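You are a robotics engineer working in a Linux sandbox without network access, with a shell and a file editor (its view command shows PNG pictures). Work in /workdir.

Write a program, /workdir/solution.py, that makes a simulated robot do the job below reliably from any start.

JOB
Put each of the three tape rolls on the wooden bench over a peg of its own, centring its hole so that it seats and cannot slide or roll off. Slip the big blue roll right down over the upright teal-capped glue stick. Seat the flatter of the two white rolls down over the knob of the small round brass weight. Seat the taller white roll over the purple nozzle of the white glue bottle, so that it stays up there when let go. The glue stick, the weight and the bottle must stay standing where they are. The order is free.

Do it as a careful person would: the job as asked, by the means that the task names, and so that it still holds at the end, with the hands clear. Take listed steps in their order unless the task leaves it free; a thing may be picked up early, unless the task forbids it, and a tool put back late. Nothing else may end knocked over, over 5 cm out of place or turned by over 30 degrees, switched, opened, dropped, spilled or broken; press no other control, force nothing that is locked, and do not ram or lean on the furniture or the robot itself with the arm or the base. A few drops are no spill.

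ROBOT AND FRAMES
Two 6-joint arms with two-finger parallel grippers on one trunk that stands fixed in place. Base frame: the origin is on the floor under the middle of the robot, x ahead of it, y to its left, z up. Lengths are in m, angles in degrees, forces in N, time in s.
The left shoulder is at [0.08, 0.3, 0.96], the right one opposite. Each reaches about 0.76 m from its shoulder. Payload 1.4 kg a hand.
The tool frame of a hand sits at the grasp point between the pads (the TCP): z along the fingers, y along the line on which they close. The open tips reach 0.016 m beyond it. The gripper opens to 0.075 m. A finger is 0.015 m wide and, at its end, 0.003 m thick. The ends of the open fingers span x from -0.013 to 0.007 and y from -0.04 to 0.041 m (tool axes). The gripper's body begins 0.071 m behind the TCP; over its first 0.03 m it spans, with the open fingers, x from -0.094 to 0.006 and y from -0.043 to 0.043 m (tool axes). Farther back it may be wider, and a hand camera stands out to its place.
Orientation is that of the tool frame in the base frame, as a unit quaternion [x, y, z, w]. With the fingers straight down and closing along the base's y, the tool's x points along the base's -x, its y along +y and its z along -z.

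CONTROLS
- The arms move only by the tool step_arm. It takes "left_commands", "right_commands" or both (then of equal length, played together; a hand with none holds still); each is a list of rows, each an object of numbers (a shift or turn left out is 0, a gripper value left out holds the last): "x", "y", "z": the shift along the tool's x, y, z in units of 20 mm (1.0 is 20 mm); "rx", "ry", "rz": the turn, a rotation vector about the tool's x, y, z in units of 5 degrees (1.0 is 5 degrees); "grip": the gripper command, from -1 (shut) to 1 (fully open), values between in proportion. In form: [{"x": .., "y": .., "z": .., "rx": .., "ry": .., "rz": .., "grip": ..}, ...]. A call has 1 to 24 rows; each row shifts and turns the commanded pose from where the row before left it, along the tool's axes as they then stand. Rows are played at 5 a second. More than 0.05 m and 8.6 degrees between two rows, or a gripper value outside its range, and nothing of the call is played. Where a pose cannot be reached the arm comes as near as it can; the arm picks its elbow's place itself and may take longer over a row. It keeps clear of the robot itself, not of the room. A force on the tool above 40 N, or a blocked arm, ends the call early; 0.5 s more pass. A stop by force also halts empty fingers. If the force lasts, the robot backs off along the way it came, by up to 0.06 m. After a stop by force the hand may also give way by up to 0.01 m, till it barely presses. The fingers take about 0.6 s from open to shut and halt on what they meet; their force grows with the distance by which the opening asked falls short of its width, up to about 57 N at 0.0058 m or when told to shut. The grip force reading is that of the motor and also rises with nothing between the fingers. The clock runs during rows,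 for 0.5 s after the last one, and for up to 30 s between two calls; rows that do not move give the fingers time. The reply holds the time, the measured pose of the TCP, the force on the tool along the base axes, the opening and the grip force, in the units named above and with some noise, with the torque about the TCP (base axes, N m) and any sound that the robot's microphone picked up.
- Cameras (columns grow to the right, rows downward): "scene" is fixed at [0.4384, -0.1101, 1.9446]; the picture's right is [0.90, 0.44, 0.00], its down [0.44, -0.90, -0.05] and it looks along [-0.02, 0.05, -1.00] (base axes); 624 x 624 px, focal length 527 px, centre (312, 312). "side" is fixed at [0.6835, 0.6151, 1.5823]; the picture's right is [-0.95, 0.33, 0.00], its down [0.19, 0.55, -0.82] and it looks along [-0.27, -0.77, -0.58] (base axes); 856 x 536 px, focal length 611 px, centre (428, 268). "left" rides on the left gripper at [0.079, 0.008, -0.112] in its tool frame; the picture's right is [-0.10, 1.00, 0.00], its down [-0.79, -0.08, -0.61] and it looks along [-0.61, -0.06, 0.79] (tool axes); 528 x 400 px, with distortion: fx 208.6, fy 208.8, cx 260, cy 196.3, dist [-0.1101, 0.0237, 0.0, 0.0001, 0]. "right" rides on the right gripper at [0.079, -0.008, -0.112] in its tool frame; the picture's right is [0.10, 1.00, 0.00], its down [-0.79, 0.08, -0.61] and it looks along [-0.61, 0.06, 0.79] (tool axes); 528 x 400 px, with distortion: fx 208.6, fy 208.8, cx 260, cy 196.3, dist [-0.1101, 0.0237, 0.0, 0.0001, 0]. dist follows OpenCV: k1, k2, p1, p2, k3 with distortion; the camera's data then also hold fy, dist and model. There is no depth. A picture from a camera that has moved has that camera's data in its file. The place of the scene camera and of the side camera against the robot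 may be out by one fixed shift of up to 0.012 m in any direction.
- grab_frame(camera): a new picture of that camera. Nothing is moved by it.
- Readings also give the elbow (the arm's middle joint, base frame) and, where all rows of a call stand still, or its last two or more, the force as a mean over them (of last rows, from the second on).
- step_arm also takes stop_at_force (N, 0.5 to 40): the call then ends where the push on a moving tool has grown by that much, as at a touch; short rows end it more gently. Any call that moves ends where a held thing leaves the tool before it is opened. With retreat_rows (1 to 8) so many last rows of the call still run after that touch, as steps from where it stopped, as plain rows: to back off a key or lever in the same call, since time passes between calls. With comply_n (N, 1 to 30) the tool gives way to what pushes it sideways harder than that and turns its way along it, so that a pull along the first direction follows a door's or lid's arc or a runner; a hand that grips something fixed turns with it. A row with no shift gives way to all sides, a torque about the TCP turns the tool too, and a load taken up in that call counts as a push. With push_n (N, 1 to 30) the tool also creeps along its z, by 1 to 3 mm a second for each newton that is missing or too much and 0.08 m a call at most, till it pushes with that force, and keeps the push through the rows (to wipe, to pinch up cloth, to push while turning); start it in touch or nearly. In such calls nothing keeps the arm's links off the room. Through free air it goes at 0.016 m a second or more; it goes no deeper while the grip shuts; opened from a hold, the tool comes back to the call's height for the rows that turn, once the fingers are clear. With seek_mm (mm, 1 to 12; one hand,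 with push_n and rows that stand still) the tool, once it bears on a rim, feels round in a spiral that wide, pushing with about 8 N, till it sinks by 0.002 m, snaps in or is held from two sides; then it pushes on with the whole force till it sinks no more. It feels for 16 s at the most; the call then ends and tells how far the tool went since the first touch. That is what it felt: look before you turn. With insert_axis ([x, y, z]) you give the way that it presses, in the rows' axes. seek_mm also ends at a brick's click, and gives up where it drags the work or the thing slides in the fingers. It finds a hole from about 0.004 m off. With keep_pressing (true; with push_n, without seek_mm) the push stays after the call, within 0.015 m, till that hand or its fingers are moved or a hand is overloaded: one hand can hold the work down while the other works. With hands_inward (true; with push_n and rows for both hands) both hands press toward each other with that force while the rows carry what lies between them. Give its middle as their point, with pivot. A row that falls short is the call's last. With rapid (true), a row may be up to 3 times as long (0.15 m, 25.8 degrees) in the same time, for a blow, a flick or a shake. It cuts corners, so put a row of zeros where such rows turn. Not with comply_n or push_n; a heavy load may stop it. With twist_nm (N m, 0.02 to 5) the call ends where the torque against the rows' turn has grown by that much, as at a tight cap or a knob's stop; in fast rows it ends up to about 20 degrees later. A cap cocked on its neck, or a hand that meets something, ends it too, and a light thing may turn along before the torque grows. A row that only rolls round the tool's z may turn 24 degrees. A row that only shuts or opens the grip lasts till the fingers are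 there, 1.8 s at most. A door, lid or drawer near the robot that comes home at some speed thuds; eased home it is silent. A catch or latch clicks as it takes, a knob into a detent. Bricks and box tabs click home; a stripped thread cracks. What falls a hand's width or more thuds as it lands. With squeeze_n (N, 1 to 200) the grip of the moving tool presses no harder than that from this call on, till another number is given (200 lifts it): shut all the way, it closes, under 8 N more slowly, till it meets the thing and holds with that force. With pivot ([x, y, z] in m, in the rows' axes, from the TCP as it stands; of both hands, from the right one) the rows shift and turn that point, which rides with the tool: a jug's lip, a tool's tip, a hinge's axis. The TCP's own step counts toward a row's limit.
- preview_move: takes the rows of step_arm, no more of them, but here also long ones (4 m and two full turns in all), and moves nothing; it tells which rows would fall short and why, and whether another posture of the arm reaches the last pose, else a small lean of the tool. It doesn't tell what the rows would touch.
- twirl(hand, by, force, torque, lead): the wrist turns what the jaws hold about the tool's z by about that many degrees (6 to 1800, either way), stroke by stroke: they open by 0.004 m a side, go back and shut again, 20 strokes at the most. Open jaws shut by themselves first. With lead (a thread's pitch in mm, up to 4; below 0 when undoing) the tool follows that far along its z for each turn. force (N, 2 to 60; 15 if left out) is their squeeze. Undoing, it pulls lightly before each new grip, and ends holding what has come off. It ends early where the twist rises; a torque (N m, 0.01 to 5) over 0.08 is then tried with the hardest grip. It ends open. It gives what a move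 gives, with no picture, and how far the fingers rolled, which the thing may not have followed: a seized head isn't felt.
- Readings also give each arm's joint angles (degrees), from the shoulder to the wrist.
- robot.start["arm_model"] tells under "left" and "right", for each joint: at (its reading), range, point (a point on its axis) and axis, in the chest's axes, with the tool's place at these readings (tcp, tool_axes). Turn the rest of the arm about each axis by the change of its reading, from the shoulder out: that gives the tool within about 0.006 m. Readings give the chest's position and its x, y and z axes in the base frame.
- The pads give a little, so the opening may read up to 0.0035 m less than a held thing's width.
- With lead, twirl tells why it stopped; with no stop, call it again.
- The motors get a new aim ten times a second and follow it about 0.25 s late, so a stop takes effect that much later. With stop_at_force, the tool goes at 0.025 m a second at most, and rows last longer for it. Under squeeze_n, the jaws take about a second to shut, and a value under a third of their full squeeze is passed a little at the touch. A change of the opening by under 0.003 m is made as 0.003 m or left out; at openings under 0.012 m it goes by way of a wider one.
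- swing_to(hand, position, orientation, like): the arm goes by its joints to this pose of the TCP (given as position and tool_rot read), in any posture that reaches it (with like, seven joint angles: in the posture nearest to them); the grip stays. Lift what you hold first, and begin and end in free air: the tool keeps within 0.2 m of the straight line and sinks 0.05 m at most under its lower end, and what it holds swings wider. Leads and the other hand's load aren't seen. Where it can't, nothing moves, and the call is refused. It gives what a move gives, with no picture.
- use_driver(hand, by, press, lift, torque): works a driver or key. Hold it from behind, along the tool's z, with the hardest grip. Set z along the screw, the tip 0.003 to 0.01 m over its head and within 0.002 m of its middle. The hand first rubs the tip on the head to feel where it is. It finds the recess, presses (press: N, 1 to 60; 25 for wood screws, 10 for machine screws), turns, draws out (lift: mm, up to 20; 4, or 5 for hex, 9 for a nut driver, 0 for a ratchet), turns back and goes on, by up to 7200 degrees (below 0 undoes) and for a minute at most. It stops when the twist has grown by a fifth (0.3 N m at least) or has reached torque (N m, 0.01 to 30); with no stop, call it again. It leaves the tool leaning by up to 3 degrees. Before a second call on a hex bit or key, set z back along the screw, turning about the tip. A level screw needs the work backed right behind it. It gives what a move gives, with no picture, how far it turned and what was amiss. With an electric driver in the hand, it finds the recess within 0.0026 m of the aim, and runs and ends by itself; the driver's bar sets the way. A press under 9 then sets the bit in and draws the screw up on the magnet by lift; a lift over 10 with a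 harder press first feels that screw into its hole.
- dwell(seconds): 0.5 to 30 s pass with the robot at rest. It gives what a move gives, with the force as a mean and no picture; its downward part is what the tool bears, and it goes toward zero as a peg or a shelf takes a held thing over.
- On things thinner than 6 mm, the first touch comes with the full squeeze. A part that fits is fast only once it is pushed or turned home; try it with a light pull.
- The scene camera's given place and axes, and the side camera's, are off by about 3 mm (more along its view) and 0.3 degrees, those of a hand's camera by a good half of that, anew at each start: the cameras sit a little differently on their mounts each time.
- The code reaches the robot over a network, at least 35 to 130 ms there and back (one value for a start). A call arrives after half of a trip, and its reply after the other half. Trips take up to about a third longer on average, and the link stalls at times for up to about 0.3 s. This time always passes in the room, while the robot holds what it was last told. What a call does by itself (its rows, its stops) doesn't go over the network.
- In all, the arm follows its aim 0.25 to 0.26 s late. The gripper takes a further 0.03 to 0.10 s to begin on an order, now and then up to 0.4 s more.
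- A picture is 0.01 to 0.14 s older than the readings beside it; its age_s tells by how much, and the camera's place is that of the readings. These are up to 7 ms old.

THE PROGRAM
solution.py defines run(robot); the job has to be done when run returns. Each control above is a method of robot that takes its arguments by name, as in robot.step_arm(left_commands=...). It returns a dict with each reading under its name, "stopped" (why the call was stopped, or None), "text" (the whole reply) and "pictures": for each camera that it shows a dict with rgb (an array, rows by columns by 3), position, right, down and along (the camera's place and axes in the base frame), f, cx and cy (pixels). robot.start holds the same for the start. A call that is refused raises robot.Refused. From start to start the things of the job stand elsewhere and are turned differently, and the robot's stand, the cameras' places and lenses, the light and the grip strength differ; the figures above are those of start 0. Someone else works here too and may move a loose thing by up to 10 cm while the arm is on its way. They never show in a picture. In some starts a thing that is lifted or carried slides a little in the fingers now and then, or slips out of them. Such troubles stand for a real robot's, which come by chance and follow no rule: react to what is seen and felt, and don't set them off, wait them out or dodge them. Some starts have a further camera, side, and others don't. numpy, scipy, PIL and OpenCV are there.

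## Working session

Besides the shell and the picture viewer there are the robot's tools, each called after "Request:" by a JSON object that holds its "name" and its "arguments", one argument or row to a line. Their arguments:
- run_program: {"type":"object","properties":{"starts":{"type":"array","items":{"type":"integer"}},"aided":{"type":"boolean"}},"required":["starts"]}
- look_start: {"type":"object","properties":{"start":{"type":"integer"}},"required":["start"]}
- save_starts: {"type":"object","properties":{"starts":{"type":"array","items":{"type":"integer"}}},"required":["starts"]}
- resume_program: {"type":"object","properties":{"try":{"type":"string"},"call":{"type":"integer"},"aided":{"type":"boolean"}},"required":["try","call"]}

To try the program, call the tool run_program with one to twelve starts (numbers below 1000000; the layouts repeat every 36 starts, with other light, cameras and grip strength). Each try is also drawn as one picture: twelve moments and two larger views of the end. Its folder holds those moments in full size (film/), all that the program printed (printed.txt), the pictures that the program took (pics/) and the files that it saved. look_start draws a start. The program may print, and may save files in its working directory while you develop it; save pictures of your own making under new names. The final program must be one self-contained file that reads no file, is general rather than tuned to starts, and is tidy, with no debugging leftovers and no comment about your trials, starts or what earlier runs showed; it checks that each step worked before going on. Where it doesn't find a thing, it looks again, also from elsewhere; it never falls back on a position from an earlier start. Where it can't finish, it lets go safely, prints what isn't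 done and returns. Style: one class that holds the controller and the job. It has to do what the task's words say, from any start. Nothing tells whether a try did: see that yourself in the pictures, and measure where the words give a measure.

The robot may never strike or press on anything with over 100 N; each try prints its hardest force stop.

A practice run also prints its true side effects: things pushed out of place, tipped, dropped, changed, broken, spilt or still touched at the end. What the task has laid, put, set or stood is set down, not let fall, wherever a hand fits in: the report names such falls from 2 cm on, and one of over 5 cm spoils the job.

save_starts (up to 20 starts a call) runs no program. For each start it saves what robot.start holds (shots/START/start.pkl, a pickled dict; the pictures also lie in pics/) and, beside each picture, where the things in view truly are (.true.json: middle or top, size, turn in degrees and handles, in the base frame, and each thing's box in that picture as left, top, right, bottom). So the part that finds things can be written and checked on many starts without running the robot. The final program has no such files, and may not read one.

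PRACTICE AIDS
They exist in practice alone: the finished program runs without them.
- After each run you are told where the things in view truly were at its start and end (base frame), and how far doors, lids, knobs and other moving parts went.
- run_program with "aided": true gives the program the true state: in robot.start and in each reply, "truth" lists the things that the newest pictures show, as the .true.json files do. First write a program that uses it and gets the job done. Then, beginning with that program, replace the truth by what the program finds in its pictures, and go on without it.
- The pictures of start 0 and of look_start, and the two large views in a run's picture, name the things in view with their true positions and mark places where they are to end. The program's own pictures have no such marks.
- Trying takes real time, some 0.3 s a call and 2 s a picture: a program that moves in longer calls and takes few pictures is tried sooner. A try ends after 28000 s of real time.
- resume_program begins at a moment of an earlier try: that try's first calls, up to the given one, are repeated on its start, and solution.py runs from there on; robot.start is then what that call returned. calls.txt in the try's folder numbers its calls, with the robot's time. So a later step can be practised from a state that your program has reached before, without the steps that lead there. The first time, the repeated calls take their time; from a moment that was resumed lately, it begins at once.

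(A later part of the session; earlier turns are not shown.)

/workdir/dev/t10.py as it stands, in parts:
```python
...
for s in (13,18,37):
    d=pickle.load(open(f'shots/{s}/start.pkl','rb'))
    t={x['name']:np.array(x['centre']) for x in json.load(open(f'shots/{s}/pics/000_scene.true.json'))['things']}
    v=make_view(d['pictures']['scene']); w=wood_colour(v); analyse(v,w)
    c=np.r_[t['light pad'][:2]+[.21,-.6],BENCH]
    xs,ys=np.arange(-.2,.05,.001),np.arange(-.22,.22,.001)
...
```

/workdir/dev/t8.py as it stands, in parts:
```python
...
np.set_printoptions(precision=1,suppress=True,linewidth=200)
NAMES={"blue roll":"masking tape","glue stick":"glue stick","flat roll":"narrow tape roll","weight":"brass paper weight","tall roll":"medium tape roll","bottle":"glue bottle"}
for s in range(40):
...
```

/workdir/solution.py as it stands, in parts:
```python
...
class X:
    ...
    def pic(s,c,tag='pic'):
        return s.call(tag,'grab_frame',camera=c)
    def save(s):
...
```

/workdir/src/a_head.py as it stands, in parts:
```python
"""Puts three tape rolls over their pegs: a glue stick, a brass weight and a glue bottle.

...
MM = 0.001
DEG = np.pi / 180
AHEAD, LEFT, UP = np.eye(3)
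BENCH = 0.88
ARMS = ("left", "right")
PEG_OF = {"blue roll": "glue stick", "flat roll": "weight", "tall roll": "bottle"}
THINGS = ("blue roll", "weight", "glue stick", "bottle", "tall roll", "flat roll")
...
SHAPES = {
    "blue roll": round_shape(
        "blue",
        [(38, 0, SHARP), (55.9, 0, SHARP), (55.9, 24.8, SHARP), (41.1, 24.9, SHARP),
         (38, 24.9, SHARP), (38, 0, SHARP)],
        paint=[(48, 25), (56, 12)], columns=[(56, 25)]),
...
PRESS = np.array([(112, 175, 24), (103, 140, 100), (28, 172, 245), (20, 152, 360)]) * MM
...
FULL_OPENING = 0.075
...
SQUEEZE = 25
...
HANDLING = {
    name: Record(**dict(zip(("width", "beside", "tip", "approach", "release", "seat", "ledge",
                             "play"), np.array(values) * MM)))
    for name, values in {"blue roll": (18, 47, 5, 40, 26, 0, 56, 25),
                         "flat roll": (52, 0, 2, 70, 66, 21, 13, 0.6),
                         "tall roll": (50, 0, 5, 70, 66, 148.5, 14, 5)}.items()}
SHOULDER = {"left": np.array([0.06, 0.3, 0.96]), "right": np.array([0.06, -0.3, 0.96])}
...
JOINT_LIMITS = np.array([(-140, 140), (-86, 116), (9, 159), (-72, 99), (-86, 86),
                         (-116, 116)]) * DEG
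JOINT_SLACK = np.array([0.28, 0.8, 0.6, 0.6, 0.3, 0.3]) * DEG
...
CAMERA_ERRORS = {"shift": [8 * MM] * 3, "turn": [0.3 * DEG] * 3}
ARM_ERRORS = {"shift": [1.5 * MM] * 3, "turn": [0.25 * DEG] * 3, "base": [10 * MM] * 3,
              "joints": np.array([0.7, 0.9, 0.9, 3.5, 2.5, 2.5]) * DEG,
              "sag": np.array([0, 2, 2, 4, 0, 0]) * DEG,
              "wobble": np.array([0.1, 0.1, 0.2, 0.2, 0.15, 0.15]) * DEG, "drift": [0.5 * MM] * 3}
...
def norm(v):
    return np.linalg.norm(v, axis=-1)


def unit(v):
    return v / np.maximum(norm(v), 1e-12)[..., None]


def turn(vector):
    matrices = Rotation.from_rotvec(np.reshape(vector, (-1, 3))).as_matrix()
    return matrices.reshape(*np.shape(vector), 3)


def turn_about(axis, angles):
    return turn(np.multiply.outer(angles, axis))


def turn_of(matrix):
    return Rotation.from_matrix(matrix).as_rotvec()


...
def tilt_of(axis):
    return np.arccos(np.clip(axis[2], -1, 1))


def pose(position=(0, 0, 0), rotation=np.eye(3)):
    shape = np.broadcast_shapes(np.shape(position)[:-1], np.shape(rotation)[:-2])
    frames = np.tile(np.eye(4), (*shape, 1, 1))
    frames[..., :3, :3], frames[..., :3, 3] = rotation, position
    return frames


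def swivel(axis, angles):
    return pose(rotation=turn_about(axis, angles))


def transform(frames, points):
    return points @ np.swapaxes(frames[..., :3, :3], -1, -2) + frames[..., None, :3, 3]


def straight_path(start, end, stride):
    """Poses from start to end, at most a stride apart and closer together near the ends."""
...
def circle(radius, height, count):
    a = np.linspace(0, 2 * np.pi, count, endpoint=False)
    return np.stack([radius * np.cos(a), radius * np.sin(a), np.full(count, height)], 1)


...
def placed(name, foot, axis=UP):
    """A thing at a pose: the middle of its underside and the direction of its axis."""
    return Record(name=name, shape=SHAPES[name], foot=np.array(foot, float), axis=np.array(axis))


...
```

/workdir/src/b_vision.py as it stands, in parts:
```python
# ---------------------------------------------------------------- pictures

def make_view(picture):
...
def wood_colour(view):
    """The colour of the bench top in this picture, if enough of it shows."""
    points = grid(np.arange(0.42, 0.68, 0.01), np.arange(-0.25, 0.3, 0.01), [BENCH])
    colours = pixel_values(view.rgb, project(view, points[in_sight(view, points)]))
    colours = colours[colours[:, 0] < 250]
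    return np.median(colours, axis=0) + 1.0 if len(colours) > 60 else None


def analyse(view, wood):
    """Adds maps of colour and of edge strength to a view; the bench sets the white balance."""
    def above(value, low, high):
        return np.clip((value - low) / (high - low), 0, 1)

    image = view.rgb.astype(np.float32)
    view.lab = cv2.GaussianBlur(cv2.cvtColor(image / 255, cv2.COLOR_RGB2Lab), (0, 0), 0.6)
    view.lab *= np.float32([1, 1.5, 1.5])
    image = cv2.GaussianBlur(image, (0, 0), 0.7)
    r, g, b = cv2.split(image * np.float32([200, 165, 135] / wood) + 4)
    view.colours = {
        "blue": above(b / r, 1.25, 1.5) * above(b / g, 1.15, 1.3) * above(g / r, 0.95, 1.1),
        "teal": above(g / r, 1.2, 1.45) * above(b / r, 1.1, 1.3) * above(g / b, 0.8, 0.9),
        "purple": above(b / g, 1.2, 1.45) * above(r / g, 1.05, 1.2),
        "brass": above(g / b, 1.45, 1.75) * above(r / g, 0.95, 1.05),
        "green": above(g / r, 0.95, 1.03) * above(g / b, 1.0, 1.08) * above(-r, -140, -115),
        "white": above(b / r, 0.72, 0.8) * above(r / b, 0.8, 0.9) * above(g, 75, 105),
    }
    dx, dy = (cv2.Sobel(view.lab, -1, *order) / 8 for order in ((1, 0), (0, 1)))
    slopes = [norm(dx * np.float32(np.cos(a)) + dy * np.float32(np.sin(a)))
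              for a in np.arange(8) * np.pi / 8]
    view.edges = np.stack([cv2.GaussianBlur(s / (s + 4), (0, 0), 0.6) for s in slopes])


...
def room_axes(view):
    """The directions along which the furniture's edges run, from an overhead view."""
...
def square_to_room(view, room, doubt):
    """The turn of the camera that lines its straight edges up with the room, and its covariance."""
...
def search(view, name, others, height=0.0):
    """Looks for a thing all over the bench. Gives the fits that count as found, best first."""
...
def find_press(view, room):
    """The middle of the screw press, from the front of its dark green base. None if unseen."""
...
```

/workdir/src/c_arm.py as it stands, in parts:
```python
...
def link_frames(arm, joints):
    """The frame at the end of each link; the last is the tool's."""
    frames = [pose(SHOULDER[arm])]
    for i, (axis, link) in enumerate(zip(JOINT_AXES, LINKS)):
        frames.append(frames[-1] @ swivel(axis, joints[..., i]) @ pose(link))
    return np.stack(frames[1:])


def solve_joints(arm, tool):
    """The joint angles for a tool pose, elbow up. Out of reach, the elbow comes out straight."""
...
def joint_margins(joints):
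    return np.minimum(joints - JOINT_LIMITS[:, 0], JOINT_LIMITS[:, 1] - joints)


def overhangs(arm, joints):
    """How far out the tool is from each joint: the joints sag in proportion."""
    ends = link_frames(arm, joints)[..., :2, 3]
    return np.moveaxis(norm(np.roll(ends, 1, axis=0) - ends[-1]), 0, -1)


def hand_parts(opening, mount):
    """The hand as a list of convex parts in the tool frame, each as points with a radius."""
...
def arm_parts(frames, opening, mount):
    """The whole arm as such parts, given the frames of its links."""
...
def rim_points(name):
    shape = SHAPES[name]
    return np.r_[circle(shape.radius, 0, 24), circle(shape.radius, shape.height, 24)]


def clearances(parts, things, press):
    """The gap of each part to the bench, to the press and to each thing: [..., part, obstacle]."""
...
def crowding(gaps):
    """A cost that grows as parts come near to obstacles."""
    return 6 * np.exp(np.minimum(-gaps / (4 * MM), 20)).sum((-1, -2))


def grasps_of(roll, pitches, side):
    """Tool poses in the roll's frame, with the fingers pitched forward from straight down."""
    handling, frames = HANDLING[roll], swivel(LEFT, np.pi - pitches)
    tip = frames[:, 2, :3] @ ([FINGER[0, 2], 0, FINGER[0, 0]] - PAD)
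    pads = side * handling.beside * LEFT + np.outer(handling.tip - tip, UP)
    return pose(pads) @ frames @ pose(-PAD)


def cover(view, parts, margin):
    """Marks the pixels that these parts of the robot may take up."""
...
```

View /workdir/v/a.png

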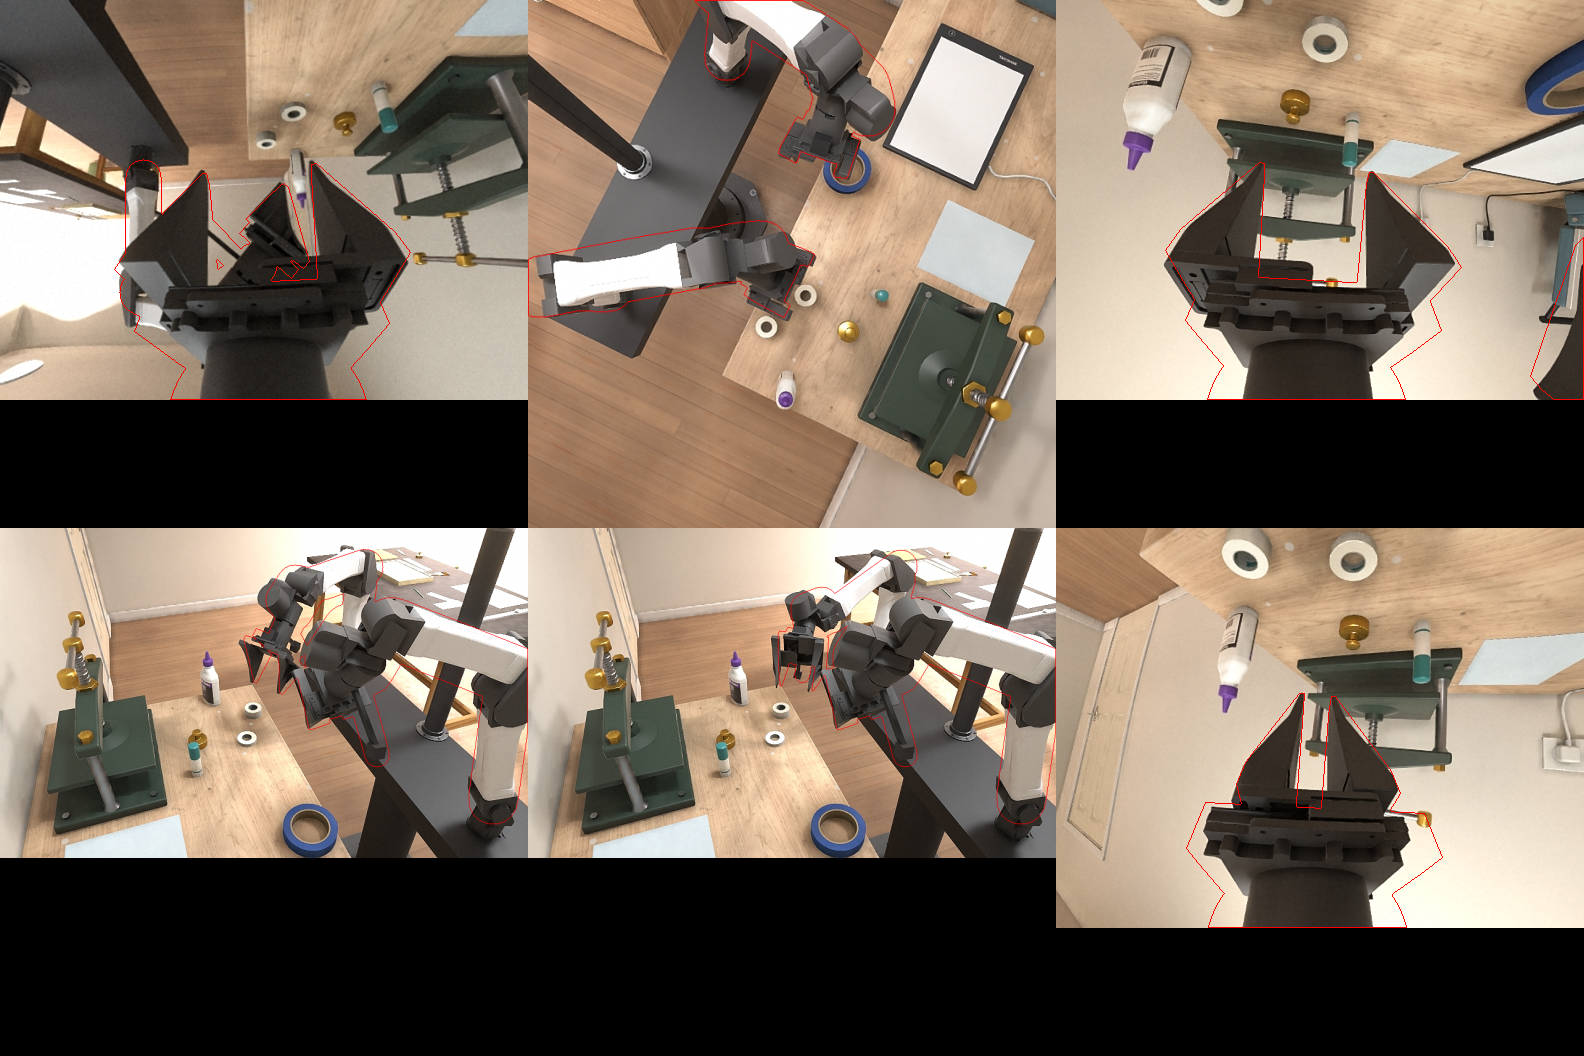

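```bash
cd /workdir; cat > src/d_job.py <<'E'
# ---------------------------------------------------------------- the job

class Job:
    """Sees, plans and moves. A step that doesn't work out raises RuntimeError."""

    def __init__(self, robot):
        self.robot = robot
        pictures = robot.start["pictures"]
        views = {c: make_view(pictures[c]) for c in ("scene", "side", *ARMS) if c in pictures}
        self.mounts = {camera: pose(view.eye, view.axes) for camera, view in views.items()}
        self.room = room_axes(views["scene"])
        self.wood = {}
        self.press = pose(10 * AHEAD)
        self.hands = {}
        for arm in ARMS:
            tool = self.read_pose(robot.start, arm)
            self.mounts[arm] = np.linalg.inv(tool) @ self.mounts[arm]
            self.hands[arm] = Record(command=tool, joints=solve_joints(arm, tool),
                                     opening=robot.start[f"{arm}_gripper_width"],
                                     bias=np.zeros(6), slack=JOINT_SLACK.copy(), way=np.zeros(6))
        unknowns = {(camera, kind): doubt for camera in views for kind, doubt
                    in (ARM_ERRORS if camera in ARMS else CAMERA_ERRORS).items()}
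        unknowns.update({name: np.ones(3) for name in THINGS})
        ends = np.cumsum([len(doubt) for doubt in unknowns.values()])
        self.index = {key: slice(end - len(unknowns[key]), end) for key, end in zip(unknowns, ends)}
        self.state = np.zeros(ends[-1])
        self.covariance = np.diag(np.concatenate(list(unknowns.values())) ** 2)
        self.axes = {}
        self.whites_told_apart = 0.0
        self.released = set()
        self.seated = set()
        self.load = None

    # ------------------------------------------------------------ estimates

    @staticmethod
    def read_pose(reply, arm):
        rotation = Rotation.from_quat(reply[f"{arm}_tool_rot"]).as_matrix()
        return pose(reply[f"{arm}_position"], rotation)

    def arm_errors(self, arm, joints, state):
        """By how much the joint angles and the arm's place truly differ from the readings."""
        base, drift, offset, wobble, sag = (state[..., self.index[arm, kind]] for kind
                                            in ("base", "drift", "joints", "wobble", "sag"))
        return offset + wobble + sag * overhangs(arm, joints), base + drift

    def frames(self, arm, state):
        joints = self.hands[arm].joints
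        angles, shift = self.arm_errors(arm, joints, state)
        return pose(shift) @ link_frames(arm, joints + angles)

    def tool(self, arm):
        return self.frames(arm, self.state)[-1]

    def postures(self, arm, tools):
        """The joint readings at which the tool truly has these poses, and the links' frames."""
        shift = self.arm_errors(arm, np.zeros(6), self.state)[1]
        joints = solve_joints(arm, pose(-shift) @ tools)
        readings = joints - self.arm_errors(arm, joints, self.state)[0]
        return readings, pose(shift) @ link_frames(arm, joints)

    def camera_pose(self, camera, state):
        shift, twist = (state[..., self.index[camera, kind]] for kind in ("shift", "turn"))
        mount = self.mounts[camera] @ pose(shift, turn(twist))
        return self.frames(camera, state)[-1] @ mount if camera in ARMS else mount

    def thing(self, name):
        return placed(name, self.state[self.index[name]], self.axes[name])

    def things(self, but=None):
        return [self.thing(name) for name in THINGS if name in self.axes and name != but]

    def carried(self):
        frame = self.tool(self.load.arm) @ np.linalg.inv(self.load.grasp)
        return placed(self.load.name, frame[:3, 3], frame[:3, 2])

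    def hold(self, roll):
        """Notes how the carried roll lies in the hand."""
        tool = self.tool(self.load.arm)
        ahead = unit(np.cross(tool[:3, 1], roll.axis))
        frame = pose(roll.foot, np.stack([ahead, np.cross(roll.axis, ahead), roll.axis], 1))
        self.load.grasp = np.linalg.inv(frame) @ tool

    def loosen(self, key, keep, doubt):
        """Lets the filter forget part of what it knows of one unknown."""
        part = self.index[key]
        self.state[part] *= keep
        self.covariance[part] *= keep
        self.covariance[:, part] *= keep
        self.covariance[part, part] += np.diag(np.square(doubt))

    def relocate(self, thing, doubt):
        self.loosen(thing.name, 0, doubt)
        self.state[self.index[thing.name]] = thing.foot
        self.axes[thing.name] = thing.axis

    def note_pose(self, arm, reading):
        hand = self.hands[arm]
        joints = solve_joints(arm, reading)
        keep = np.exp(-np.sqrt(norm(joints - hand.joints) / (20 * DEG)))
        hand.joints = joints
        for kind in ("wobble", "drift"):
            self.loosen((arm, kind), keep, np.sqrt(1 - keep ** 2) * np.array(ARM_ERRORS[kind]))

    def expect(self, measure):
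        """The expected value of a function of the state, its slope and its covariance."""
        value = measure(self.state)
        slope = (measure(self.state + 1e-6 * np.eye(len(self.state))) - value).T / 1e-6
        return value, slope, slope @ self.covariance @ slope.T

    def fuse(self, view, measure, seen, noise):
        """Takes a measurement from a view into the filter, unless it is far from the expected."""
        prior = self.state
        for _ in range(2):
            value, slope, spread = self.expect(measure)
            surprise = seen - value + slope @ (self.state - prior)
            inverse = np.linalg.inv(spread + noise)
            if surprise @ inverse @ surprise > 25:
                self.state = prior
                return False
            gain = self.covariance @ slope.T @ inverse
            self.state = prior + gain @ surprise
        self.covariance = self.covariance - gain @ (spread + noise) @ gain.T
        self.aim(view)
        return True

    def aim(self, view):
        frame = self.camera_pose(view.camera, self.state)
        view.eye, view.axes = frame[:3, 3], frame[:3, :3]

    def sighting(self, camera, name):
        """Where a thing lies in a camera's axes, as a function of the state."""
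        def measure(state):
            frame = np.linalg.inv(self.camera_pose(camera, state))
            return transform(frame, state[..., None, self.index[name]])[..., 0, :]
        return measure

    def register(self, view, thing):
        """Takes a fitted thing into the filter; it may have been nudged since it was last seen."""
        measurement = (self.sighting(view.camera, thing.name), (thing.foot - view.eye) @ view.axes,
                       view.axes.T @ thing.covariance @ view.axes)
        self.axes[thing.name] = thing.axis
        if self.fuse(view, *measurement):
            return True
        self.loosen(thing.name, 1, [4 * MM, 4 * MM, 4 * MM * (thing.name in self.released)])
        return self.fuse(view, *measurement)

    # ------------------------------------------------------------ looking

    def take_view(self, camera):
        view = make_view(self.robot.grab_frame(camera=camera)["pictures"][camera])
        view.camera = camera
        if camera in ARMS:
            self.note_pose(camera, pose(view.eye, view.axes) @ np.linalg.inv(self.mounts[camera]))
        self.aim(view)
        for arm, hand in self.hands.items():
            if arm == camera:
                parts = hand_parts(hand.opening + 3 * MM, self.mounts[arm])[:-1]
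                cover(view, [(transform(self.tool(arm), p), radius) for p, radius in parts], 0)
            else:
                frames = self.frames(arm, self.state)
                cover(view, arm_parts(frames, hand.opening, self.mounts[arm]), 6 * MM)
        if camera in ARMS:
            self.level(view)
        if self.wood.get(camera) is None:
            self.wood[camera] = wood_colour(view)
        analyse(view, self.wood[camera])
        return view

    def level(self, view):
        """Corrects a hand camera's direction by the straight edges of the room."""
        axes = view.axes

        def measure(state):
            return turn_of(self.camera_pose(view.camera, state)[..., :3, :3] @ axes.T)

        result = square_to_room(view, self.room, np.sqrt(np.trace(self.expect(measure)[2])))
        if result:
            self.fuse(view, measure, *result)

    def screens(self, name):
        """The things that may hide this one."""
        return self.things(but=name) + ([self.carried()] if self.load else [])

    def fit_at(self, view, name, model):
        """Fits a model where the named thing is expected."""
        spread = view.axes @ self.expect(self.sighting(view.camera, name))[2] @ view.axes.T
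        guess = placed(model, self.thing(name).foot, self.axes[name])
        return fit(view, guess, spread + np.diag([1.5 * MM, 1.5 * MM, 0.3 * MM]) ** 2,
                   self.screens(name), 3 * DEG if name in self.released else 1e-4)

    def tell_whites_apart(self, view):
        """Tries both shapes on each white roll, and swaps the names if the other fits better."""
        names = ["flat roll", "tall roll"]
        if self.whites_told_apart > 0.6 or not set(names) <= set(self.axes) - self.released:
            return
        for name, other in permutations(names):
            fits = [self.fit_at(view, name, model) for model in (name, other)]
            if all(fits) and any(f.found for f in fits):
                ray = view.eye - fits[0].foot
                difference = 0.012 * norm(ray[:2]) * view.focal[0] / norm(ray) ** 2
                lead = fits[0].support - fits[1].support
                self.whites_told_apart += lead * min(difference / 8, 1)
        if self.whites_told_apart < 0:
            self.whites_told_apart *= -1
            self.index.update(zip(names, [self.index[name] for name in reversed(names)]))

    def seek(self, view, name):
        """Looks for a thing all over the bench, and moves its estimate there if it shows."""
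        alike = [t for t in self.screens(name) if t.shape.colour == SHAPES[name].colour]
        for thing in search(view, name, self.screens(name)):
            u, v, _ = transform(np.linalg.inv(self.press), thing.foot[None])[0]
            at_press = u > -PRESS[0, 0] and abs(v) < PRESS[0, 1] + 0.1 * (name == "weight")
            if not at_press and all(norm((t.foot - thing.foot)[:2]) > 0.035 for t in alike):
                self.relocate(placed(name, [*thing.foot[:2], BENCH]), [0.05, 0.05, 0.3 * MM])
                self.released.discard(name)
                return self.register(view, thing)
        return False

    def watch_load(self, view):
        """Measures how the roll lies in the fingers. False if it isn't seen there."""
        expected, tool = self.carried(), self.tool(self.load.arm)[:3, :3]
        fits = []
        for tilt, slide in ((0, 1.5), (0, 5), (12, 5), (-12, 5), (25, 5), (-25, 5)):
            twist = turn_about(tool[:, 1], tilt * DEG)
            middle = expected.axis * expected.shape.height / 2
            guess = placed(expected.name, expected.foot + middle - twist @ middle,
                           twist @ expected.axis)
            spread = tool @ np.diag([slide * MM, 1.2 * MM, slide * MM]) ** 2 @ tool.T
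            result = fit(view, guess, spread, self.things(), 8 * DEG)
            if result and result.found:
                fits.append(result)
                if result.support > 0.75:
                    break
        if fits:
            self.hold(max(fits, key=lambda f: f.support))
        return bool(fits)

    def look(self, camera, wanted=()):
        """Updates the estimates from a new picture and gives the names of the things seen.

        Wanted things that aren't where they are expected are searched for.
        """
        view = self.take_view(camera)
        if camera == "scene":
            middle = find_press(view, self.room)
            self.press = self.press if middle is None else pose(middle, self.room)
        self.tell_whites_apart(view)
        seen, hidden = set(), {self.load.name} if self.load else set()
        for thing in sorted(self.things(), key=lambda t: norm(t.foot - view.eye)):
            result = self.fit_at(view, thing.name, thing.name)
            if result and result.found and self.register(view, result):
                seen.add(thing.name)
            elif not result or result.share < 0.6:
                hidden.add(thing.name)
        missing = [name for name in THINGS if name in wanted and name not in seen | hidden]
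        if {"flat roll", "tall roll"} <= set(missing):
            self.whites_told_apart = 0.0
        seen |= {name for name in missing if self.seek(view, name)}
        if self.load and self.load.arm == camera and self.watch_load(view):
            seen.add(self.load.name)
        self.seated = {roll for roll in (self.seated | seen) & self.released if self.on_peg(roll)}
        return seen

    def on_peg(self, name):
        roll, handling = self.thing(name), HANDLING[name]
        off = roll.foot - self.thing(PEG_OF[name]).foot - handling.seat * UP
        return (norm(off[:2]) < handling.play + 3 * MM and abs(off[2]) < 5 * MM
                and tilt_of(roll.axis) < 12 * DEG)

    def look_round(self, wanted):
        """Goes through the cameras until these things have been seen. Gives those that weren't."""
        wanted = set(wanted)
        for camera in self.mounts:
            if wanted:
                wanted -= self.look(camera, wanted)
        return wanted

    def survey(self):
        """Makes sure of all things, if need be from over the bench. Gives those not found."""
        def unfinished(names):
            return set(names) - self.seated - {PEG_OF[roll] for roll in self.seated}

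        lost = unfinished(self.look_round(THINGS))
        for arm in reversed(ARMS):
            for bearing, pitch in ((0, 45), (35, 45), (60, 45), (20, 70), (-20, 55)):
                if lost:
                    self.travel(arm, self.lookout(arm, bearing * DEG, 0.33, 0.27, pitch * DEG))
                    lost = unfinished(lost - self.look(arm, lost))
            self.park(arm)
        return lost

    # ------------------------------------------------------------ moving

    def send(self, arm, rows, **options):
        hand = self.hands[arm]
        reply = self.robot.step_arm(**{f"{arm}_commands": rows}, **options)
        self.note_pose(arm, self.read_pose(reply, arm))
        hand.opening = reply[f"{arm}_gripper_width"]
        if reply["stopped"]:
            hand.command = self.read_pose(reply, arm)
        load = self.load
        if load and load.arm == arm and hand.opening < HANDLING[load.name].width - 10 * MM:
            self.load = None
            raise RuntimeError(f"the {load.name} has left the fingers")
        if reply["stopped"]:
            raise RuntimeError(f"the {arm} arm was stopped: {reply['stopped']}")

    def open_to(self, arm, width):
        self.send(arm, [{"grip": float(2 * width / FULL_OPENING - 1)}, {"x": 0.0}])

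    def follow(self, arm, tools):
        """Takes the tool through these poses. Each joint is led by the lag that friction causes."""
        hand = self.hands[arm]
        before = previous = hand.joints
        lead, way, rows = solve_joints(arm, hand.command) - before, np.zeros(6), []
        for joints in self.postures(arm, tools)[0]:
            moving = np.abs(joints - previous) > 0.04 * DEG
            way = np.where(moving, np.sign(joints - previous), way)
            lead = np.where(moving, hand.bias + way * hand.slack, lead)
            previous = np.where(moving, joints, previous)
            goal = link_frames(arm, np.clip(joints + lead, *JOINT_LIMITS.T))[-1]
            step = np.linalg.inv(hand.command) @ goal
            shift, twist = step[:3, 3].round(4), turn_of(step[:3, :3])
            hand.command = hand.command @ pose(shift, turn(twist))
            values = np.r_[shift / 0.02, twist / (5 * DEG)].tolist()
            rows.append(dict(zip(("x", "y", "z", "rx", "ry", "rz"), values)))
        for i in range(0, len(rows), 24):
            self.send(arm, rows[i:i + 24])
        lag = solve_joints(arm, hand.command) - hand.joints
        miss = 0.7 * np.abs(way) * (lag - hand.bias - way * hand.slack)
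        turned_back = (way == -hand.way) & (norm(hand.joints - before) < 8 * DEG)
        hand.slack = np.clip(hand.slack + way * miss / 2 * turned_back, 0.1 * DEG, 2 * DEG)
        hand.bias = np.clip(hand.bias + np.where(turned_back, miss / 2, miss), -4 * DEG, 4 * DEG)
        hand.way = np.where(way != 0, way, hand.way)

    def move(self, arm, goal, stride=0.012):
        self.follow(arm, straight_path(self.tool(arm), goal, stride))

    def lift(self, arm, height):
        """Raises the hand straight up, by this much or as far as it reaches."""
        path = straight_path(self.tool(arm), pose(height * UP) @ self.tool(arm), 0.012)
        margins = joint_margins(self.postures(arm, path)[0]).min(-1)
        self.follow(arm, path[:max(np.cumprod(margins > 0).sum(), 1)])

    def gaps(self, arm, tools, opening, things, load=None):
        """The joint readings for these poses, and the clearances of the arm and its load there."""
        readings, frames = self.postures(arm, tools)
        parts = arm_parts(frames, opening, self.mounts[arm])
        if load:
            parts.append((transform(tools @ np.linalg.inv(load.grasp), rim_points(load.name)), 0))
        return readings, clearances(parts, things, self.press)

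    def route(self, arm, start, goal):
        """The shortest way that keeps clear of everything, by way of two raised stations."""
        load = self.load if self.load and self.load.arm == arm else None
        scene = self.hands[arm].opening, self.things(), load
        needed = np.minimum(self.gaps(arm, np.stack([start, goal]), *scene)[1].min(0), 0.025)

        def length(a, b):
            return norm((a - b)[:3, 3])

        def cost(a, b):
            readings, gaps = self.gaps(arm, straight_path(a, b, 0.02), *scene)
            return (length(a, b) + 40 * np.maximum(needed - gaps.min(0), 0).sum()
                    + 200 * max(1 * DEG - joint_margins(readings).min(), 0))

        def stations(end):
            back = unit((SHOULDER[arm] - end[:3, 3]) * [1, 1, 0])
            shifts = product((0, 0.04, 0.08, 0.13, 0.19), (0, 0.05, 0.12))
            spots = [pose(up * UP + inward * back) @ end for up, inward in shifts]
            return [(cost(end, spot), spot) for spot in spots]

        options = [(a + b, one, two) for (a, one), (b, two) in product(*map(stations, (start, goal)))]
        least, corners = np.inf, None
        for legs, one, two in sorted(options, key=lambda o: o[0] + length(*o[1:])):
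            if legs + length(one, two) < least:
                total = legs + cost(one, two)
                if total < least:
                    least, corners = total, (start, one, two, goal)
        return np.concatenate([straight_path(a, b, 0.03) for a, b in zip(corners, corners[1:])])

    def travel(self, arm, goal):
        self.follow(arm, self.route(arm, self.tool(arm), goal))

    @staticmethod
    def lookout(arm, bearing, reach, height, pitch):
        """A pose for looking, with the arm turned by bearing toward the other side."""
        heading = swivel(UP, bearing if arm == "right" else -bearing)
        return (pose([*SHOULDER[arm][:2], BENCH + height]) @ heading @ pose(reach * AHEAD)
                @ swivel(LEFT, np.pi - pitch))

    def park(self, arm):
        goal = self.lookout(arm, 0, 0.21, 0.2, 30 * DEG)
        if norm((goal - self.tool(arm))[:3, 3]) > 0.03:
            self.travel(arm, goal)

    # ------------------------------------------------------------ planning

    def rate(self, arm, foot, grasps, rise, opening, things):
        """Rates coming straight down to a roll's place, for each grasp at its best heading.

        Gives the costs, and the tool's poses relative to that place.
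        """
        out, swings = foot - SHOULDER[arm], np.arange(-70, 71, 10) * DEG
        holds = swivel(UP, np.arctan2(out[1], out[0]) + swings)[:, None] @ grasps
        tools = pose(foot + np.outer([0, 0.25, 0.6, 1], rise * UP))[:, None, None] @ holds
        readings = self.postures(arm, tools)[0]
        margins = joint_margins(readings).min(0)
        reachable = margins.min(-1) > 2 * DEG
        costs = np.full(reachable.shape, np.inf)
        if reachable.any():
            gaps = self.gaps(arm, tools[:, reachable], opening, things)[1].min(0)
            costs[reachable] = crowding(gaps) + 6 * np.exp(-margins[reachable] / (9 * DEG)).sum(-1)
        costs += (swings[:, None] / (45 * DEG)) ** 2
        best = costs.argmin(0), np.arange(len(grasps))
        return costs[best], holds[best]

    def rate_seat(self, arm, name, grasps, things):
        """As rate, for the place on the peg. A wide roll may sit off centre to make room."""
        handling, peg = HANDLING[name], self.thing(PEG_OF[name])
        seat = peg.foot + handling.seat * UP
        shifts = np.concatenate([np.zeros((1, 3))] + [circle(r * MM, 0, 8) for r in (5, 10, 15)])
        shifts = shifts[norm(shifts) < 0.7 * handling.play]
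        rims = (seat + shifts)[:, None] + rim_points(name)
        extra = crowding(clearances([(rims, 0)], things, self.press)[..., 1:])
        extra += (norm(shifts) / (8 * MM)) ** 2
        rise = peg.shape.height - handling.seat + 0.015
        costs, holds = np.full(len(grasps), np.inf), np.zeros_like(grasps)
        for i in np.argsort(extra)[:9]:
            cost, hold = self.rate(arm, seat + shifts[i], grasps, rise, handling.release, things)
            better = cost + extra[i] < costs
            costs[better], holds[better] = cost[better] + extra[i], pose(shifts[i]) @ hold[better]
        return costs, holds

    def plan(self, name, before):
        """The best arm and grasp for a roll, once the rolls named in before are on their pegs."""
        things = [placed(t.name, self.thing(PEG_OF[t.name]).foot + HANDLING[t.name].seat * UP)
                  if t.name in before else t for t in self.things(but=name)]
        handling, roll, pitches = HANDLING[name], self.thing(name), np.arange(12, 80, 3) * DEG
        best = Record(cost=np.inf)
        for arm, side in product(ARMS, (1, -1) if handling.beside else (0,)):
            grasps = grasps_of(name, pitches, side)
            picks, holds = self.rate(arm, roll.foot, grasps, 0.06, handling.approach, things)
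            seats = self.rate_seat(arm, name, grasps, things)[0] + (pitches / (45 * DEG)) ** 2
            costs = picks + (seats + ((pitches - pitches[:, None]) / (4 * DEG)) ** 2).min(1)
            if costs.min() < best.cost:
                best = Record(cost=costs.min(), arm=arm, name=name, hold=holds[costs.argmin()])
        return best

    def choose(self, names):
        """The plan for the roll to do next, in the order that leaves the most room for all."""
        plan = lru_cache(maxsize=None)(self.plan)
        orders = [[plan(name, frozenset(order[:i])) for i, name in enumerate(order)]
                  for order in permutations(names)]
        orders = [plans for plans in orders if plans and plans[0].cost < 100]
        if not orders:
            return None
        return min(orders, key=lambda plans: round(sum(min(p.cost, 100) for p in plans), 1))[0]

    def plan_seat(self):
        """The carried roll's place relative to its peg's foot, and the tool's rotation there."""
        load, leans = self.load, np.arange(-12, 25, 3) * DEG
        raised = pose(np.outer(HANDLING[load.name].ledge * np.abs(np.sin(leans)), UP))
        costs, holds = self.rate_seat(load.arm, load.name, raised @ swivel(LEFT, -leans) @ load.grasp,
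                                      self.things())
        costs += (leans / (4 * DEG)) ** 2
        if costs.min() > 100:
            raise RuntimeError(f"the {PEG_OF[load.name]} can't be reached with this grasp")
        hold = pose(HANDLING[load.name].seat * UP) @ holds[costs.argmin()]
        return hold @ np.linalg.inv(load.grasp)

    # ------------------------------------------------------------ handling the rolls

    def pick(self, plan):
        arm, name, handling = plan.arm, plan.name, HANDLING[plan.name]
        place = self.thing(name).foot

        def over_roll(height):
            return pose(self.thing(name).foot + height * UP) @ plan.hold

        self.open_to(arm, handling.approach)
        self.travel(arm, over_roll(0.075))
        for height in (0.035, 0.008):
            if name not in self.look(arm, [name]) or norm(self.thing(name).foot - place) > 0.02:
                raise RuntimeError(f"the {name} is no longer where it was")
            self.move(arm, over_roll(height))
        self.look(arm)
        for _ in range(4):
            self.move(arm, over_roll(0))
            if norm((over_roll(0) - self.tool(arm))[:3, 3] * [0.6, 0.6, 1]) < 1.2 * MM:
                break
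        self.send(arm, [{"grip": -1.0}, {"x": 0.0}], squeeze_n=SQUEEZE)
        if abs(self.hands[arm].opening - handling.width) > 6 * MM:
            self.open_to(arm, handling.approach)
            raise RuntimeError(f"the fingers missed the {name}")
        self.load = Record(arm=arm, name=name, home=over_roll(0))
        self.hold(self.thing(name))
        self.load.home = self.load.home @ np.linalg.inv(self.load.grasp)
        self.released.discard(name)
        del self.axes[name]
        self.lift(arm, 0.035)
        if name not in self.look(arm):
            raise RuntimeError(f"the {name} doesn't show between the fingers")

    def bring(self, frame):
        """Moves the carried roll straight to a pose."""
        self.move(self.load.arm, frame @ self.load.grasp)

    def lower(self, seat, nudge):
        """Lowers the roll on to its peg, looking after each step. False if it doesn't go on."""
        arm, name, peg = self.load.arm, self.load.name, PEG_OF[self.load.name]
        handling, place = HANDLING[name], self.thing(peg).foot
        top = SHAPES[peg].height - handling.seat
        tolerance = min(0.7 * MM + handling.play / 5, 3 * MM)
        stalls = waits = 0
        for _ in range(24):
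            seen = self.look(arm, [peg])
            target = pose(self.thing(peg).foot) @ seat
            miss = target[:3, 3] - self.carried().foot
            height, clear = -miss[2], -miss[2] > top
            if norm(self.thing(peg).foot - place) > 0.015 or clear and not {name, peg} <= seen:
                return False
            if clear:
                miss += nudge * seat[:3, 0] * [1, 1, 0]
            aligned = norm(miss[:2]) < tolerance * (1 + waits / 3)
            if height < 2 * MM and aligned or stalls and height < 5 * MM:
                return True
            if stalls > 1:
                return False
            if height > top + 6 * MM:
                drop = min(height - top - 3 * MM, 0.02)
            elif aligned:
                drop, waits = min(height - 0.5 * MM, 6 * MM + handling.play), 0
            else:
                drop, waits = min(height - top - 2 * MM, 0) * clear, waits + 1
            before = self.tool(arm)
            self.move(arm, pose([*miss[:2], -drop]) @ before)
            if drop > 2 * MM:
                stalls = stalls + 1 if (before - self.tool(arm))[2, 3] < 0.3 * drop else 0
        return False

    def let_go(self, rise):
        """Opens the fingers where they are and draws the hand straight up."""
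        arm, roll = self.load.arm, self.carried()
        self.load = None
        self.relocate(placed(roll.name, roll.foot), [2 * MM, 2 * MM, 3 * MM])
        self.released.add(roll.name)
        self.open_to(arm, HANDLING[roll.name].release)
        self.lift(arm, rise)

    def seat(self):
        arm, name, peg = self.load.arm, self.load.name, PEG_OF[self.load.name]
        rise = SHAPES[peg].height - HANDLING[name].seat + 0.025
        for nudge in np.array([0, 1, -1, 2, -2]) * 1.2 * MM:
            if self.look_round([peg]):
                raise RuntimeError(f"the {peg} is not to be seen")
            seat = self.plan_seat()
            above = pose(self.thing(peg).foot + rise * UP) @ seat
            self.travel(arm, above @ self.load.grasp)
            if self.lower(seat, nudge):
                self.let_go(rise + 0.01)
                self.look(arm, [name])
                return
            self.lift(arm, max(above[2, 3] - self.carried().foot[2], 0))
        raise RuntimeError(f"the {name} doesn't go over the {peg}")

    def put_back(self):
        """Sets the carried roll down where it was taken from."""
        arm, home = self.load.arm, self.load.home
        self.travel(arm, pose(0.04 * UP) @ home @ self.load.grasp)
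        for height in (0.01, 0.001):
            self.look(arm)
            self.bring(pose(height * UP) @ home)
        self.let_go(0.06)

    def attempt(self, step, *arguments):
        """Runs a step and tells whether it worked."""
        try:
            step(*arguments)
        except (RuntimeError, self.robot.Refused) as trouble:
            print(f"Setback: {trouble}.")
            return False
        return True

    def work(self):
        self.look("scene", THINGS)
        for arm in ARMS:
            self.lift(arm, 0.12)
            self.park(arm)
        for arm in ARMS:
            self.look(arm)
        tries = dict.fromkeys(PEG_OF, 0)
        while True:
            lost = self.survey()
            plan = self.choose([roll for roll, peg in PEG_OF.items() if tries[roll] < 5
                                and roll not in self.seated and not {roll, peg} & lost])
            if plan is None:
                break
            tries[plan.name] += 1
            if not (self.attempt(self.pick, plan) and self.attempt(self.seat)):
                self.attempt(self.lift, plan.arm, 0.04)
                if self.load:
                    self.attempt(self.put_back)
            self.attempt(self.park, plan.arm)
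        for roll, peg in PEG_OF.items():
            if roll not in self.seated:
                print(f"Not done: the {roll} is not on the {peg}.")


def run(robot):
    Job(robot).work()
E
python3 - <<'E'
p='/workdir/src/b_vision.py'; s=open(p).read()
s=s.replace('''    r, g, b = cv2.split(image * np.float32([200, 165, 135] / wood) + 4)
''','''    r, g, b = cv2.split(image * np.float32(1 if wood is None else [200, 165, 135] / wood) + 4)
''')
open(p,'w').write(s)
E
cat > build.py <<'E'
import sys
parts=[open('/workdir/src/'+n).read().strip('\n') for n in ('a_head.py','b_vision.py','c_arm.py','d_job.py')]
s='\n\n\n'.join(parts)+'\n'
open('/workdir/dev/core.py','w').write(s)
if 'final' not in sys.argv:
    s+='\n\n'+open('/workdir/dev/footer.py').read()
    for a in sys.argv[1:]: s+='\n\n'+open('/workdir/dev/'+a).read()
open('/workdir/solution.py','w').write(s)
E
cat > dev/footer.py <<'E'
import pickle, time, traceback
np.set_printoptions(precision=1, suppress=True, linewidth=200)
NAMES={"blue roll":"masking tape","glue stick":"glue stick","flat roll":"narrow tape roll","weight":"brass paper weight","tall roll":"medium tape roll","bottle":"glue bottle"}
LOG=[]
def log(*a): LOG.append(' '.join(str(x) for x in a))
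class Spy:
    def __init__(s,robot):
        s.r=robot; s.Refused=robot.Refused; s.start=robot.start; s.calls=[]; s.truth={}; s.n=0; s.t=0; s.pics=0; s.note('start',{},robot.start)
    def note(s,fn,k,r):
        c=dict(r); c['pictures']={n:{a:b for a,b in p.items() if a!='rgb'} for n,p in (r.get('pictures') or {}).items()}
        s.calls.append((fn,k,c)); s.t=r.get('t',s.t)
        for x in r.get('truth') or []: s.truth[x['name']]=x
    def __getattr__(s,fn):
        def f(**k):
            s.n+=1; s.pics+=fn=='grab_frame'
            try: r=getattr(s.r,fn)(**k)
            except s.Refused as e:
                s.calls.append((fn,k,{'refused':str(e)})); raise
            s.note(fn,k,r); return r
        return f
_fit=fit
FITS=[]
def fit(view,guess,*a,**k):
    r=_fit(view,guess,*a,**k); FITS.append((guess,r)); return r
class Dev(Job):
    moves=[]
    hook=None
    def err(s,t):
        x=s.robot.truth.get(NAMES[t.name])
        return '' if x is None else str(((t.foot+t.axis*t.shape.height/2-x['centre'])*1e3).round(1))
    def take_view(s,c):
        s.view=super().take_view(c); return s.view
    def fuse(s,view,measure,seen,noise):
        v,_,sp=s.expect(measure); d=seen-v; m=d@np.linalg.inv(sp+noise)@d
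        s.chi.append('%.0f'%m); return super().fuse(view,measure,seen,noise)
    def look(s,camera,wanted=()):
        FITS.clear(); s.chi=[]; seen=super().look(camera,wanted)
        last={g.name:r for g,r in FITS}
        log('#%d'%s.robot.n,'look',camera,' '.join('%s%s:%.2f/%.1f/%.1f'%('' if n in seen else '!',n[:4],r.support,r.match,r.share) for n,r in last.items() if r).replace('0.','.'),'chi',','.join(s.chi))
        if s.load and s.load.arm==camera:
            g=np.linalg.inv(s.load.grasp); c=s.carried(); o=''
            if PEG_OF[c.name] in s.axes:
                p=s.thing(PEG_OF[c.name]); o='rel %s'%((c.foot-p.foot)*1e3)+(' err %s %s'%(s.err(c),s.err(p)) if s.robot.truth else '')
            log('      inhand',g[:3,3]*1e3,'pitch %.1f side %.1f tilt %.1f'%(np.arctan2(-g[0,2],-g[2,2])/DEG,g[1,2]/DEG,tilt_of(c.axis)/DEG),o)
        if Dev.hook: Dev.hook(s,seen)
        return seen
    def follow(s,arm,tools,*a,**k):
        h=s.hands[arm]; q0=h.joints; c0=solve_joints(arm,h.command); t0=s.tool(arm); want=s.postures(arm,tools)[0][-1]
        super().follow(arm,tools,*a,**k)
        e=(link_frames(arm,h.joints)[-1]-link_frames(arm,want)[-1])[:3,3]; Y=turn_about(UP,h.joints[0])
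        s.moves.append((s.robot.n,arm,q0,c0,want,h.joints,solve_joints(arm,h.command),s.load.name if s.load else None))
        log('#%d'%s.robot.n,'move',arm,len(tools),(tools[-1]-t0)[:3,3]@Y*1e3,'off',e@Y*1e3)
    def send(s,arm,rows,**o):
        try: super().send(arm,rows,**o)
        finally:
            if 'grip' in rows[0]: log('#%d'%s.robot.n,'grip',arm,rows[0],s.hands[arm].opening)
    def choose(s,names):
        t=time.time(); p=super().choose(names)
        if p: log('PLAN',p.name,p.arm,'cost %.1f pitch %.0f heading %.0f'%(p.cost,np.arccos(-p.hold[2,2])/DEG,np.arctan2(-p.hold[0,1],p.hold[1,1])/DEG),'%.1fs'%(time.time()-t),[(t.name[:4],s.err(t)) for t in s.things()] if s.robot.truth else '')
        return p
    def attempt(s,step,*a):
        log('STEP',step.__name__); ok=super().attempt(step,*a)
        if not ok: log('FAILED',step.__name__); print('  at call',s.robot.n,step.__name__)
        return ok
def run(robot):
    spy=Spy(robot); t=time.time()
    try:
        job=Dev(spy); job.work()
    except Exception:
        print(traceback.format_exc()[-1500:])
    finally:
        print('calls',spy.n,'pics',spy.pics,'t',spy.t,'real %.0f'%(time.time()-t))
        open('log.txt','w').write('\n'.join(LOG)+'\n')
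        pickle.dump((spy.calls,Dev.moves),open('calls.pkl','wb'))
E
python3 build.py
cat > dev/t13.py <<'E'
import sys,pickle,json,time; sys.path+=['.']
from solution import *
class R: Refused=KeyError
for s in (map(int,sys.argv[1:]) if sys.argv[1:] else range(36)):
    r=R(); r.start=pickle.load(open(f'shots/{s}/start.pkl','rb'))
    t={x['name']:np.array(x['centre']) for x in json.load(open(f'shots/{s}/pics/000_scene.true.json'))['things']}
    j=Job(r)
    for n in THINGS: j.relocate(placed(n,[*t[NAMES[n]][:2],BENCH]),[.001]*3)
    j.press=pose(np.r_[t['light pad'][:2]+[.21,-.6],BENCH])
    todo=list(PEG_OF); o=[]; t0=time.time()
    while todo:
        p=j.choose(todo)
        if p is None: o.append('NONE '+str([(n,j.plan(n,()).cost) for n in todo])); break
        todo.remove(p.name); n=p.name; hd=np.arctan2(-p.hold[0,1],p.hold[1,1])
        j.load=Record(arm=p.arm,name=n,grasp=swivel(UP,-hd)@p.hold); foot=j.thing(n).foot; del j.axes[n]
        def mg(T,op):
            q,g=j.gaps(p.arm,T,op,j.things()); g[3:5,0]=1
            if n!='blue roll': g[3:5,2+[x.name for x in j.things()].index(PEG_OF[n])]+=.02
            return '%.0f'%(g.min()*1e3),q
        g1,_=mg(pose(foot)@p.hold,HANDLING[n].approach)
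        try: seat=j.plan_seat()
        except RuntimeError as e: o.append(str(e)); break
        T=pose(j.thing(PEG_OF[n]).foot)@seat@j.load.grasp; g2,q=mg(T,HANDLING[n].release)
        o.append('%s %s c%.0f p%.0f l%.0f o%.0f e%.0f g%s/%s'%(n[0],p.arm[0].upper(),p.cost,np.arccos(-p.hold[2,2])/DEG,tilt_of(seat[:3,2])/DEG,norm(seat[:2,3])*1e3,q[2]/DEG,g1,g2))
        j.relocate(placed(n,j.thing(PEG_OF[n]).foot+seat[:3,3]),[.001]*3); j.load=None
    print(s,' | '.join(o).replace(' l0','').replace(' o0',''),'%.0fs'%(time.time()-t0),flush=True)
E
timeout 570 python3 dev/t13.py
```

```text
0 f R c14 p39 e56 g34/28 | b R c11 p51 l3 o5 e67 g10/5 | t R c5 p42 e67 g35/35 18s
1 b L c10 p48 l3 o5 e97 g18/9 | f R c14 p30 e68 g35/28 | t R c10 p51 l6 e42 g10/35 24s
2 b L c10 p48 l3 o5 e100 g18/9 | f R c14 p36 e56 g31/28 | t R c6 p48 e84 g18/35 31s
3 f R c19 p48 l3 e45 g16/11 | b R c10 p51 l3 o5 e65 g11/6 | t R c5 p42 e65 g35/35 21s
4 f L c16 p36 e44 g35/11 | b L c12 p48 l3 o10 e100 g18/12 | t R c6 p48 e59 g19/35 37s
5 b L c11 p51 l3 o5 e62 g10/5 | f R c15 p45 e54 g24/25 | t R c5 p48 e57 g18/35 11s
6 f R c15 p42 e50 g32/28 | b R c16 p51 l3 o10 e52 g10/5 | t R c5 p45 e66 g27/35 17s
7 t R c7 p51 l3 e48 g10/35 | f R c15 p45 e49 g23/14 | b L c10 p48 l3 o5 e87 g18/9 30s
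8 t R c39 p54 l21 e38 g3/35 | NONE [('blue roll', np.float64(2410.7839999371104)), ('flat roll', np.float64(9046.155067468408))] 7s
9 b L c10 p48 l3 o5 e63 g18/9 | f R c15 p48 e48 g16/28 | t R c7 p51 l3 e49 g11/35 11s
10 b L c14 p45 l3 o15 e77 g26/14 | f L c14 p39 e52 g35/28 | t R c7 p51 l3 e49 g11/35 19s
11 b L c11 p48 l3 o5 e60 g18/8 | t R c7 p51 l3 e51 g10/35 | f R c15 p48 e50 g15/28 13s
12 b L c10 p48 l3 o5 e81 g17/9 | f R c15 p48 e52 g16/16 | t R c12 p51 l9 e45 g11/35 20s
13 b L c10 p48 l3 o5 e100 g18/9 | f R c14 p39 e55 g23/28 | t R c5 p45 e64 g27/35 22s
14 b L c10 p48 l3 o5 e78 g18/9 | f R c14 p30 e64 g29/28 | t R c5 p45 e65 g27/35 22s
15 b L c14 p51 l3 o15 e63 g10/5 | t R c6 p48 e61 g18/35 | f R c20 p48 l3 e45 g15/14 13s
16 b L c10 p48 l3 o5 e67 g17/9 | f R c14 p33 e57 g35/26 | t R c5 p48 e58 g19/35 15s
17 f R c14 p39 e58 g35/28 | b L c10 p48 l3 o5 e66 g18/9 | t R c7 p51 e46 g10/35 23s
18 b L c10 p48 l3 o5 e87 g18/9 | f R c15 p42 e53 g31/28 | t R c10 p51 l6 e41 g10/35 17s
19 b L c10 p48 l3 o5 e80 g18/9 | f L c22 p51 l3 e39 g7/8 | t R c6 p51 e53 g10/35 12s
20 b L c10 p48 l3 o5 e116 g18/9 | f R c14 p39 e52 g35/28 | t R c5 p42 e69 g35/35 25s
21 b L c10 p48 l3 o5 e87 g18/9 | f L c14 p30 e72 g35/26 | t L c6 p51 e49 g10/35 17s
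22 b L c10 p48 l3 o5 e88 g19/9 | f L c19 p48 l3 e36 g16/7 | t R c6 p48 e54 g19/35 18s
23 f R c18 p51 l3 e37 g7/15 | b L c13 p51 l3 o10 e60 g10/4 | t R c5 p45 e63 g27/35 16s
24 f L c18 p51 l3 e37 g7/14 | b L c10 p48 l3 o5 e104 g18/9 | t R c6 p51 e53 g11/35 30s
25 b L c10 p48 l3 o5 e94 g18/9 | f L c14 p33 e60 g31/28 | t R c6 p48 e60 g19/35 17s
26 b L c10 p48 l3 o5 e63 g17/9 | t R c5 p48 e60 g19/35 | f R c15 p48 e50 g16/28 13s
27 f R c15 p45 e45 g24/19 | b L c10 p48 l3 o5 e72 g18/9 | t R c7 p51 l3 e51 g11/35 24s
```

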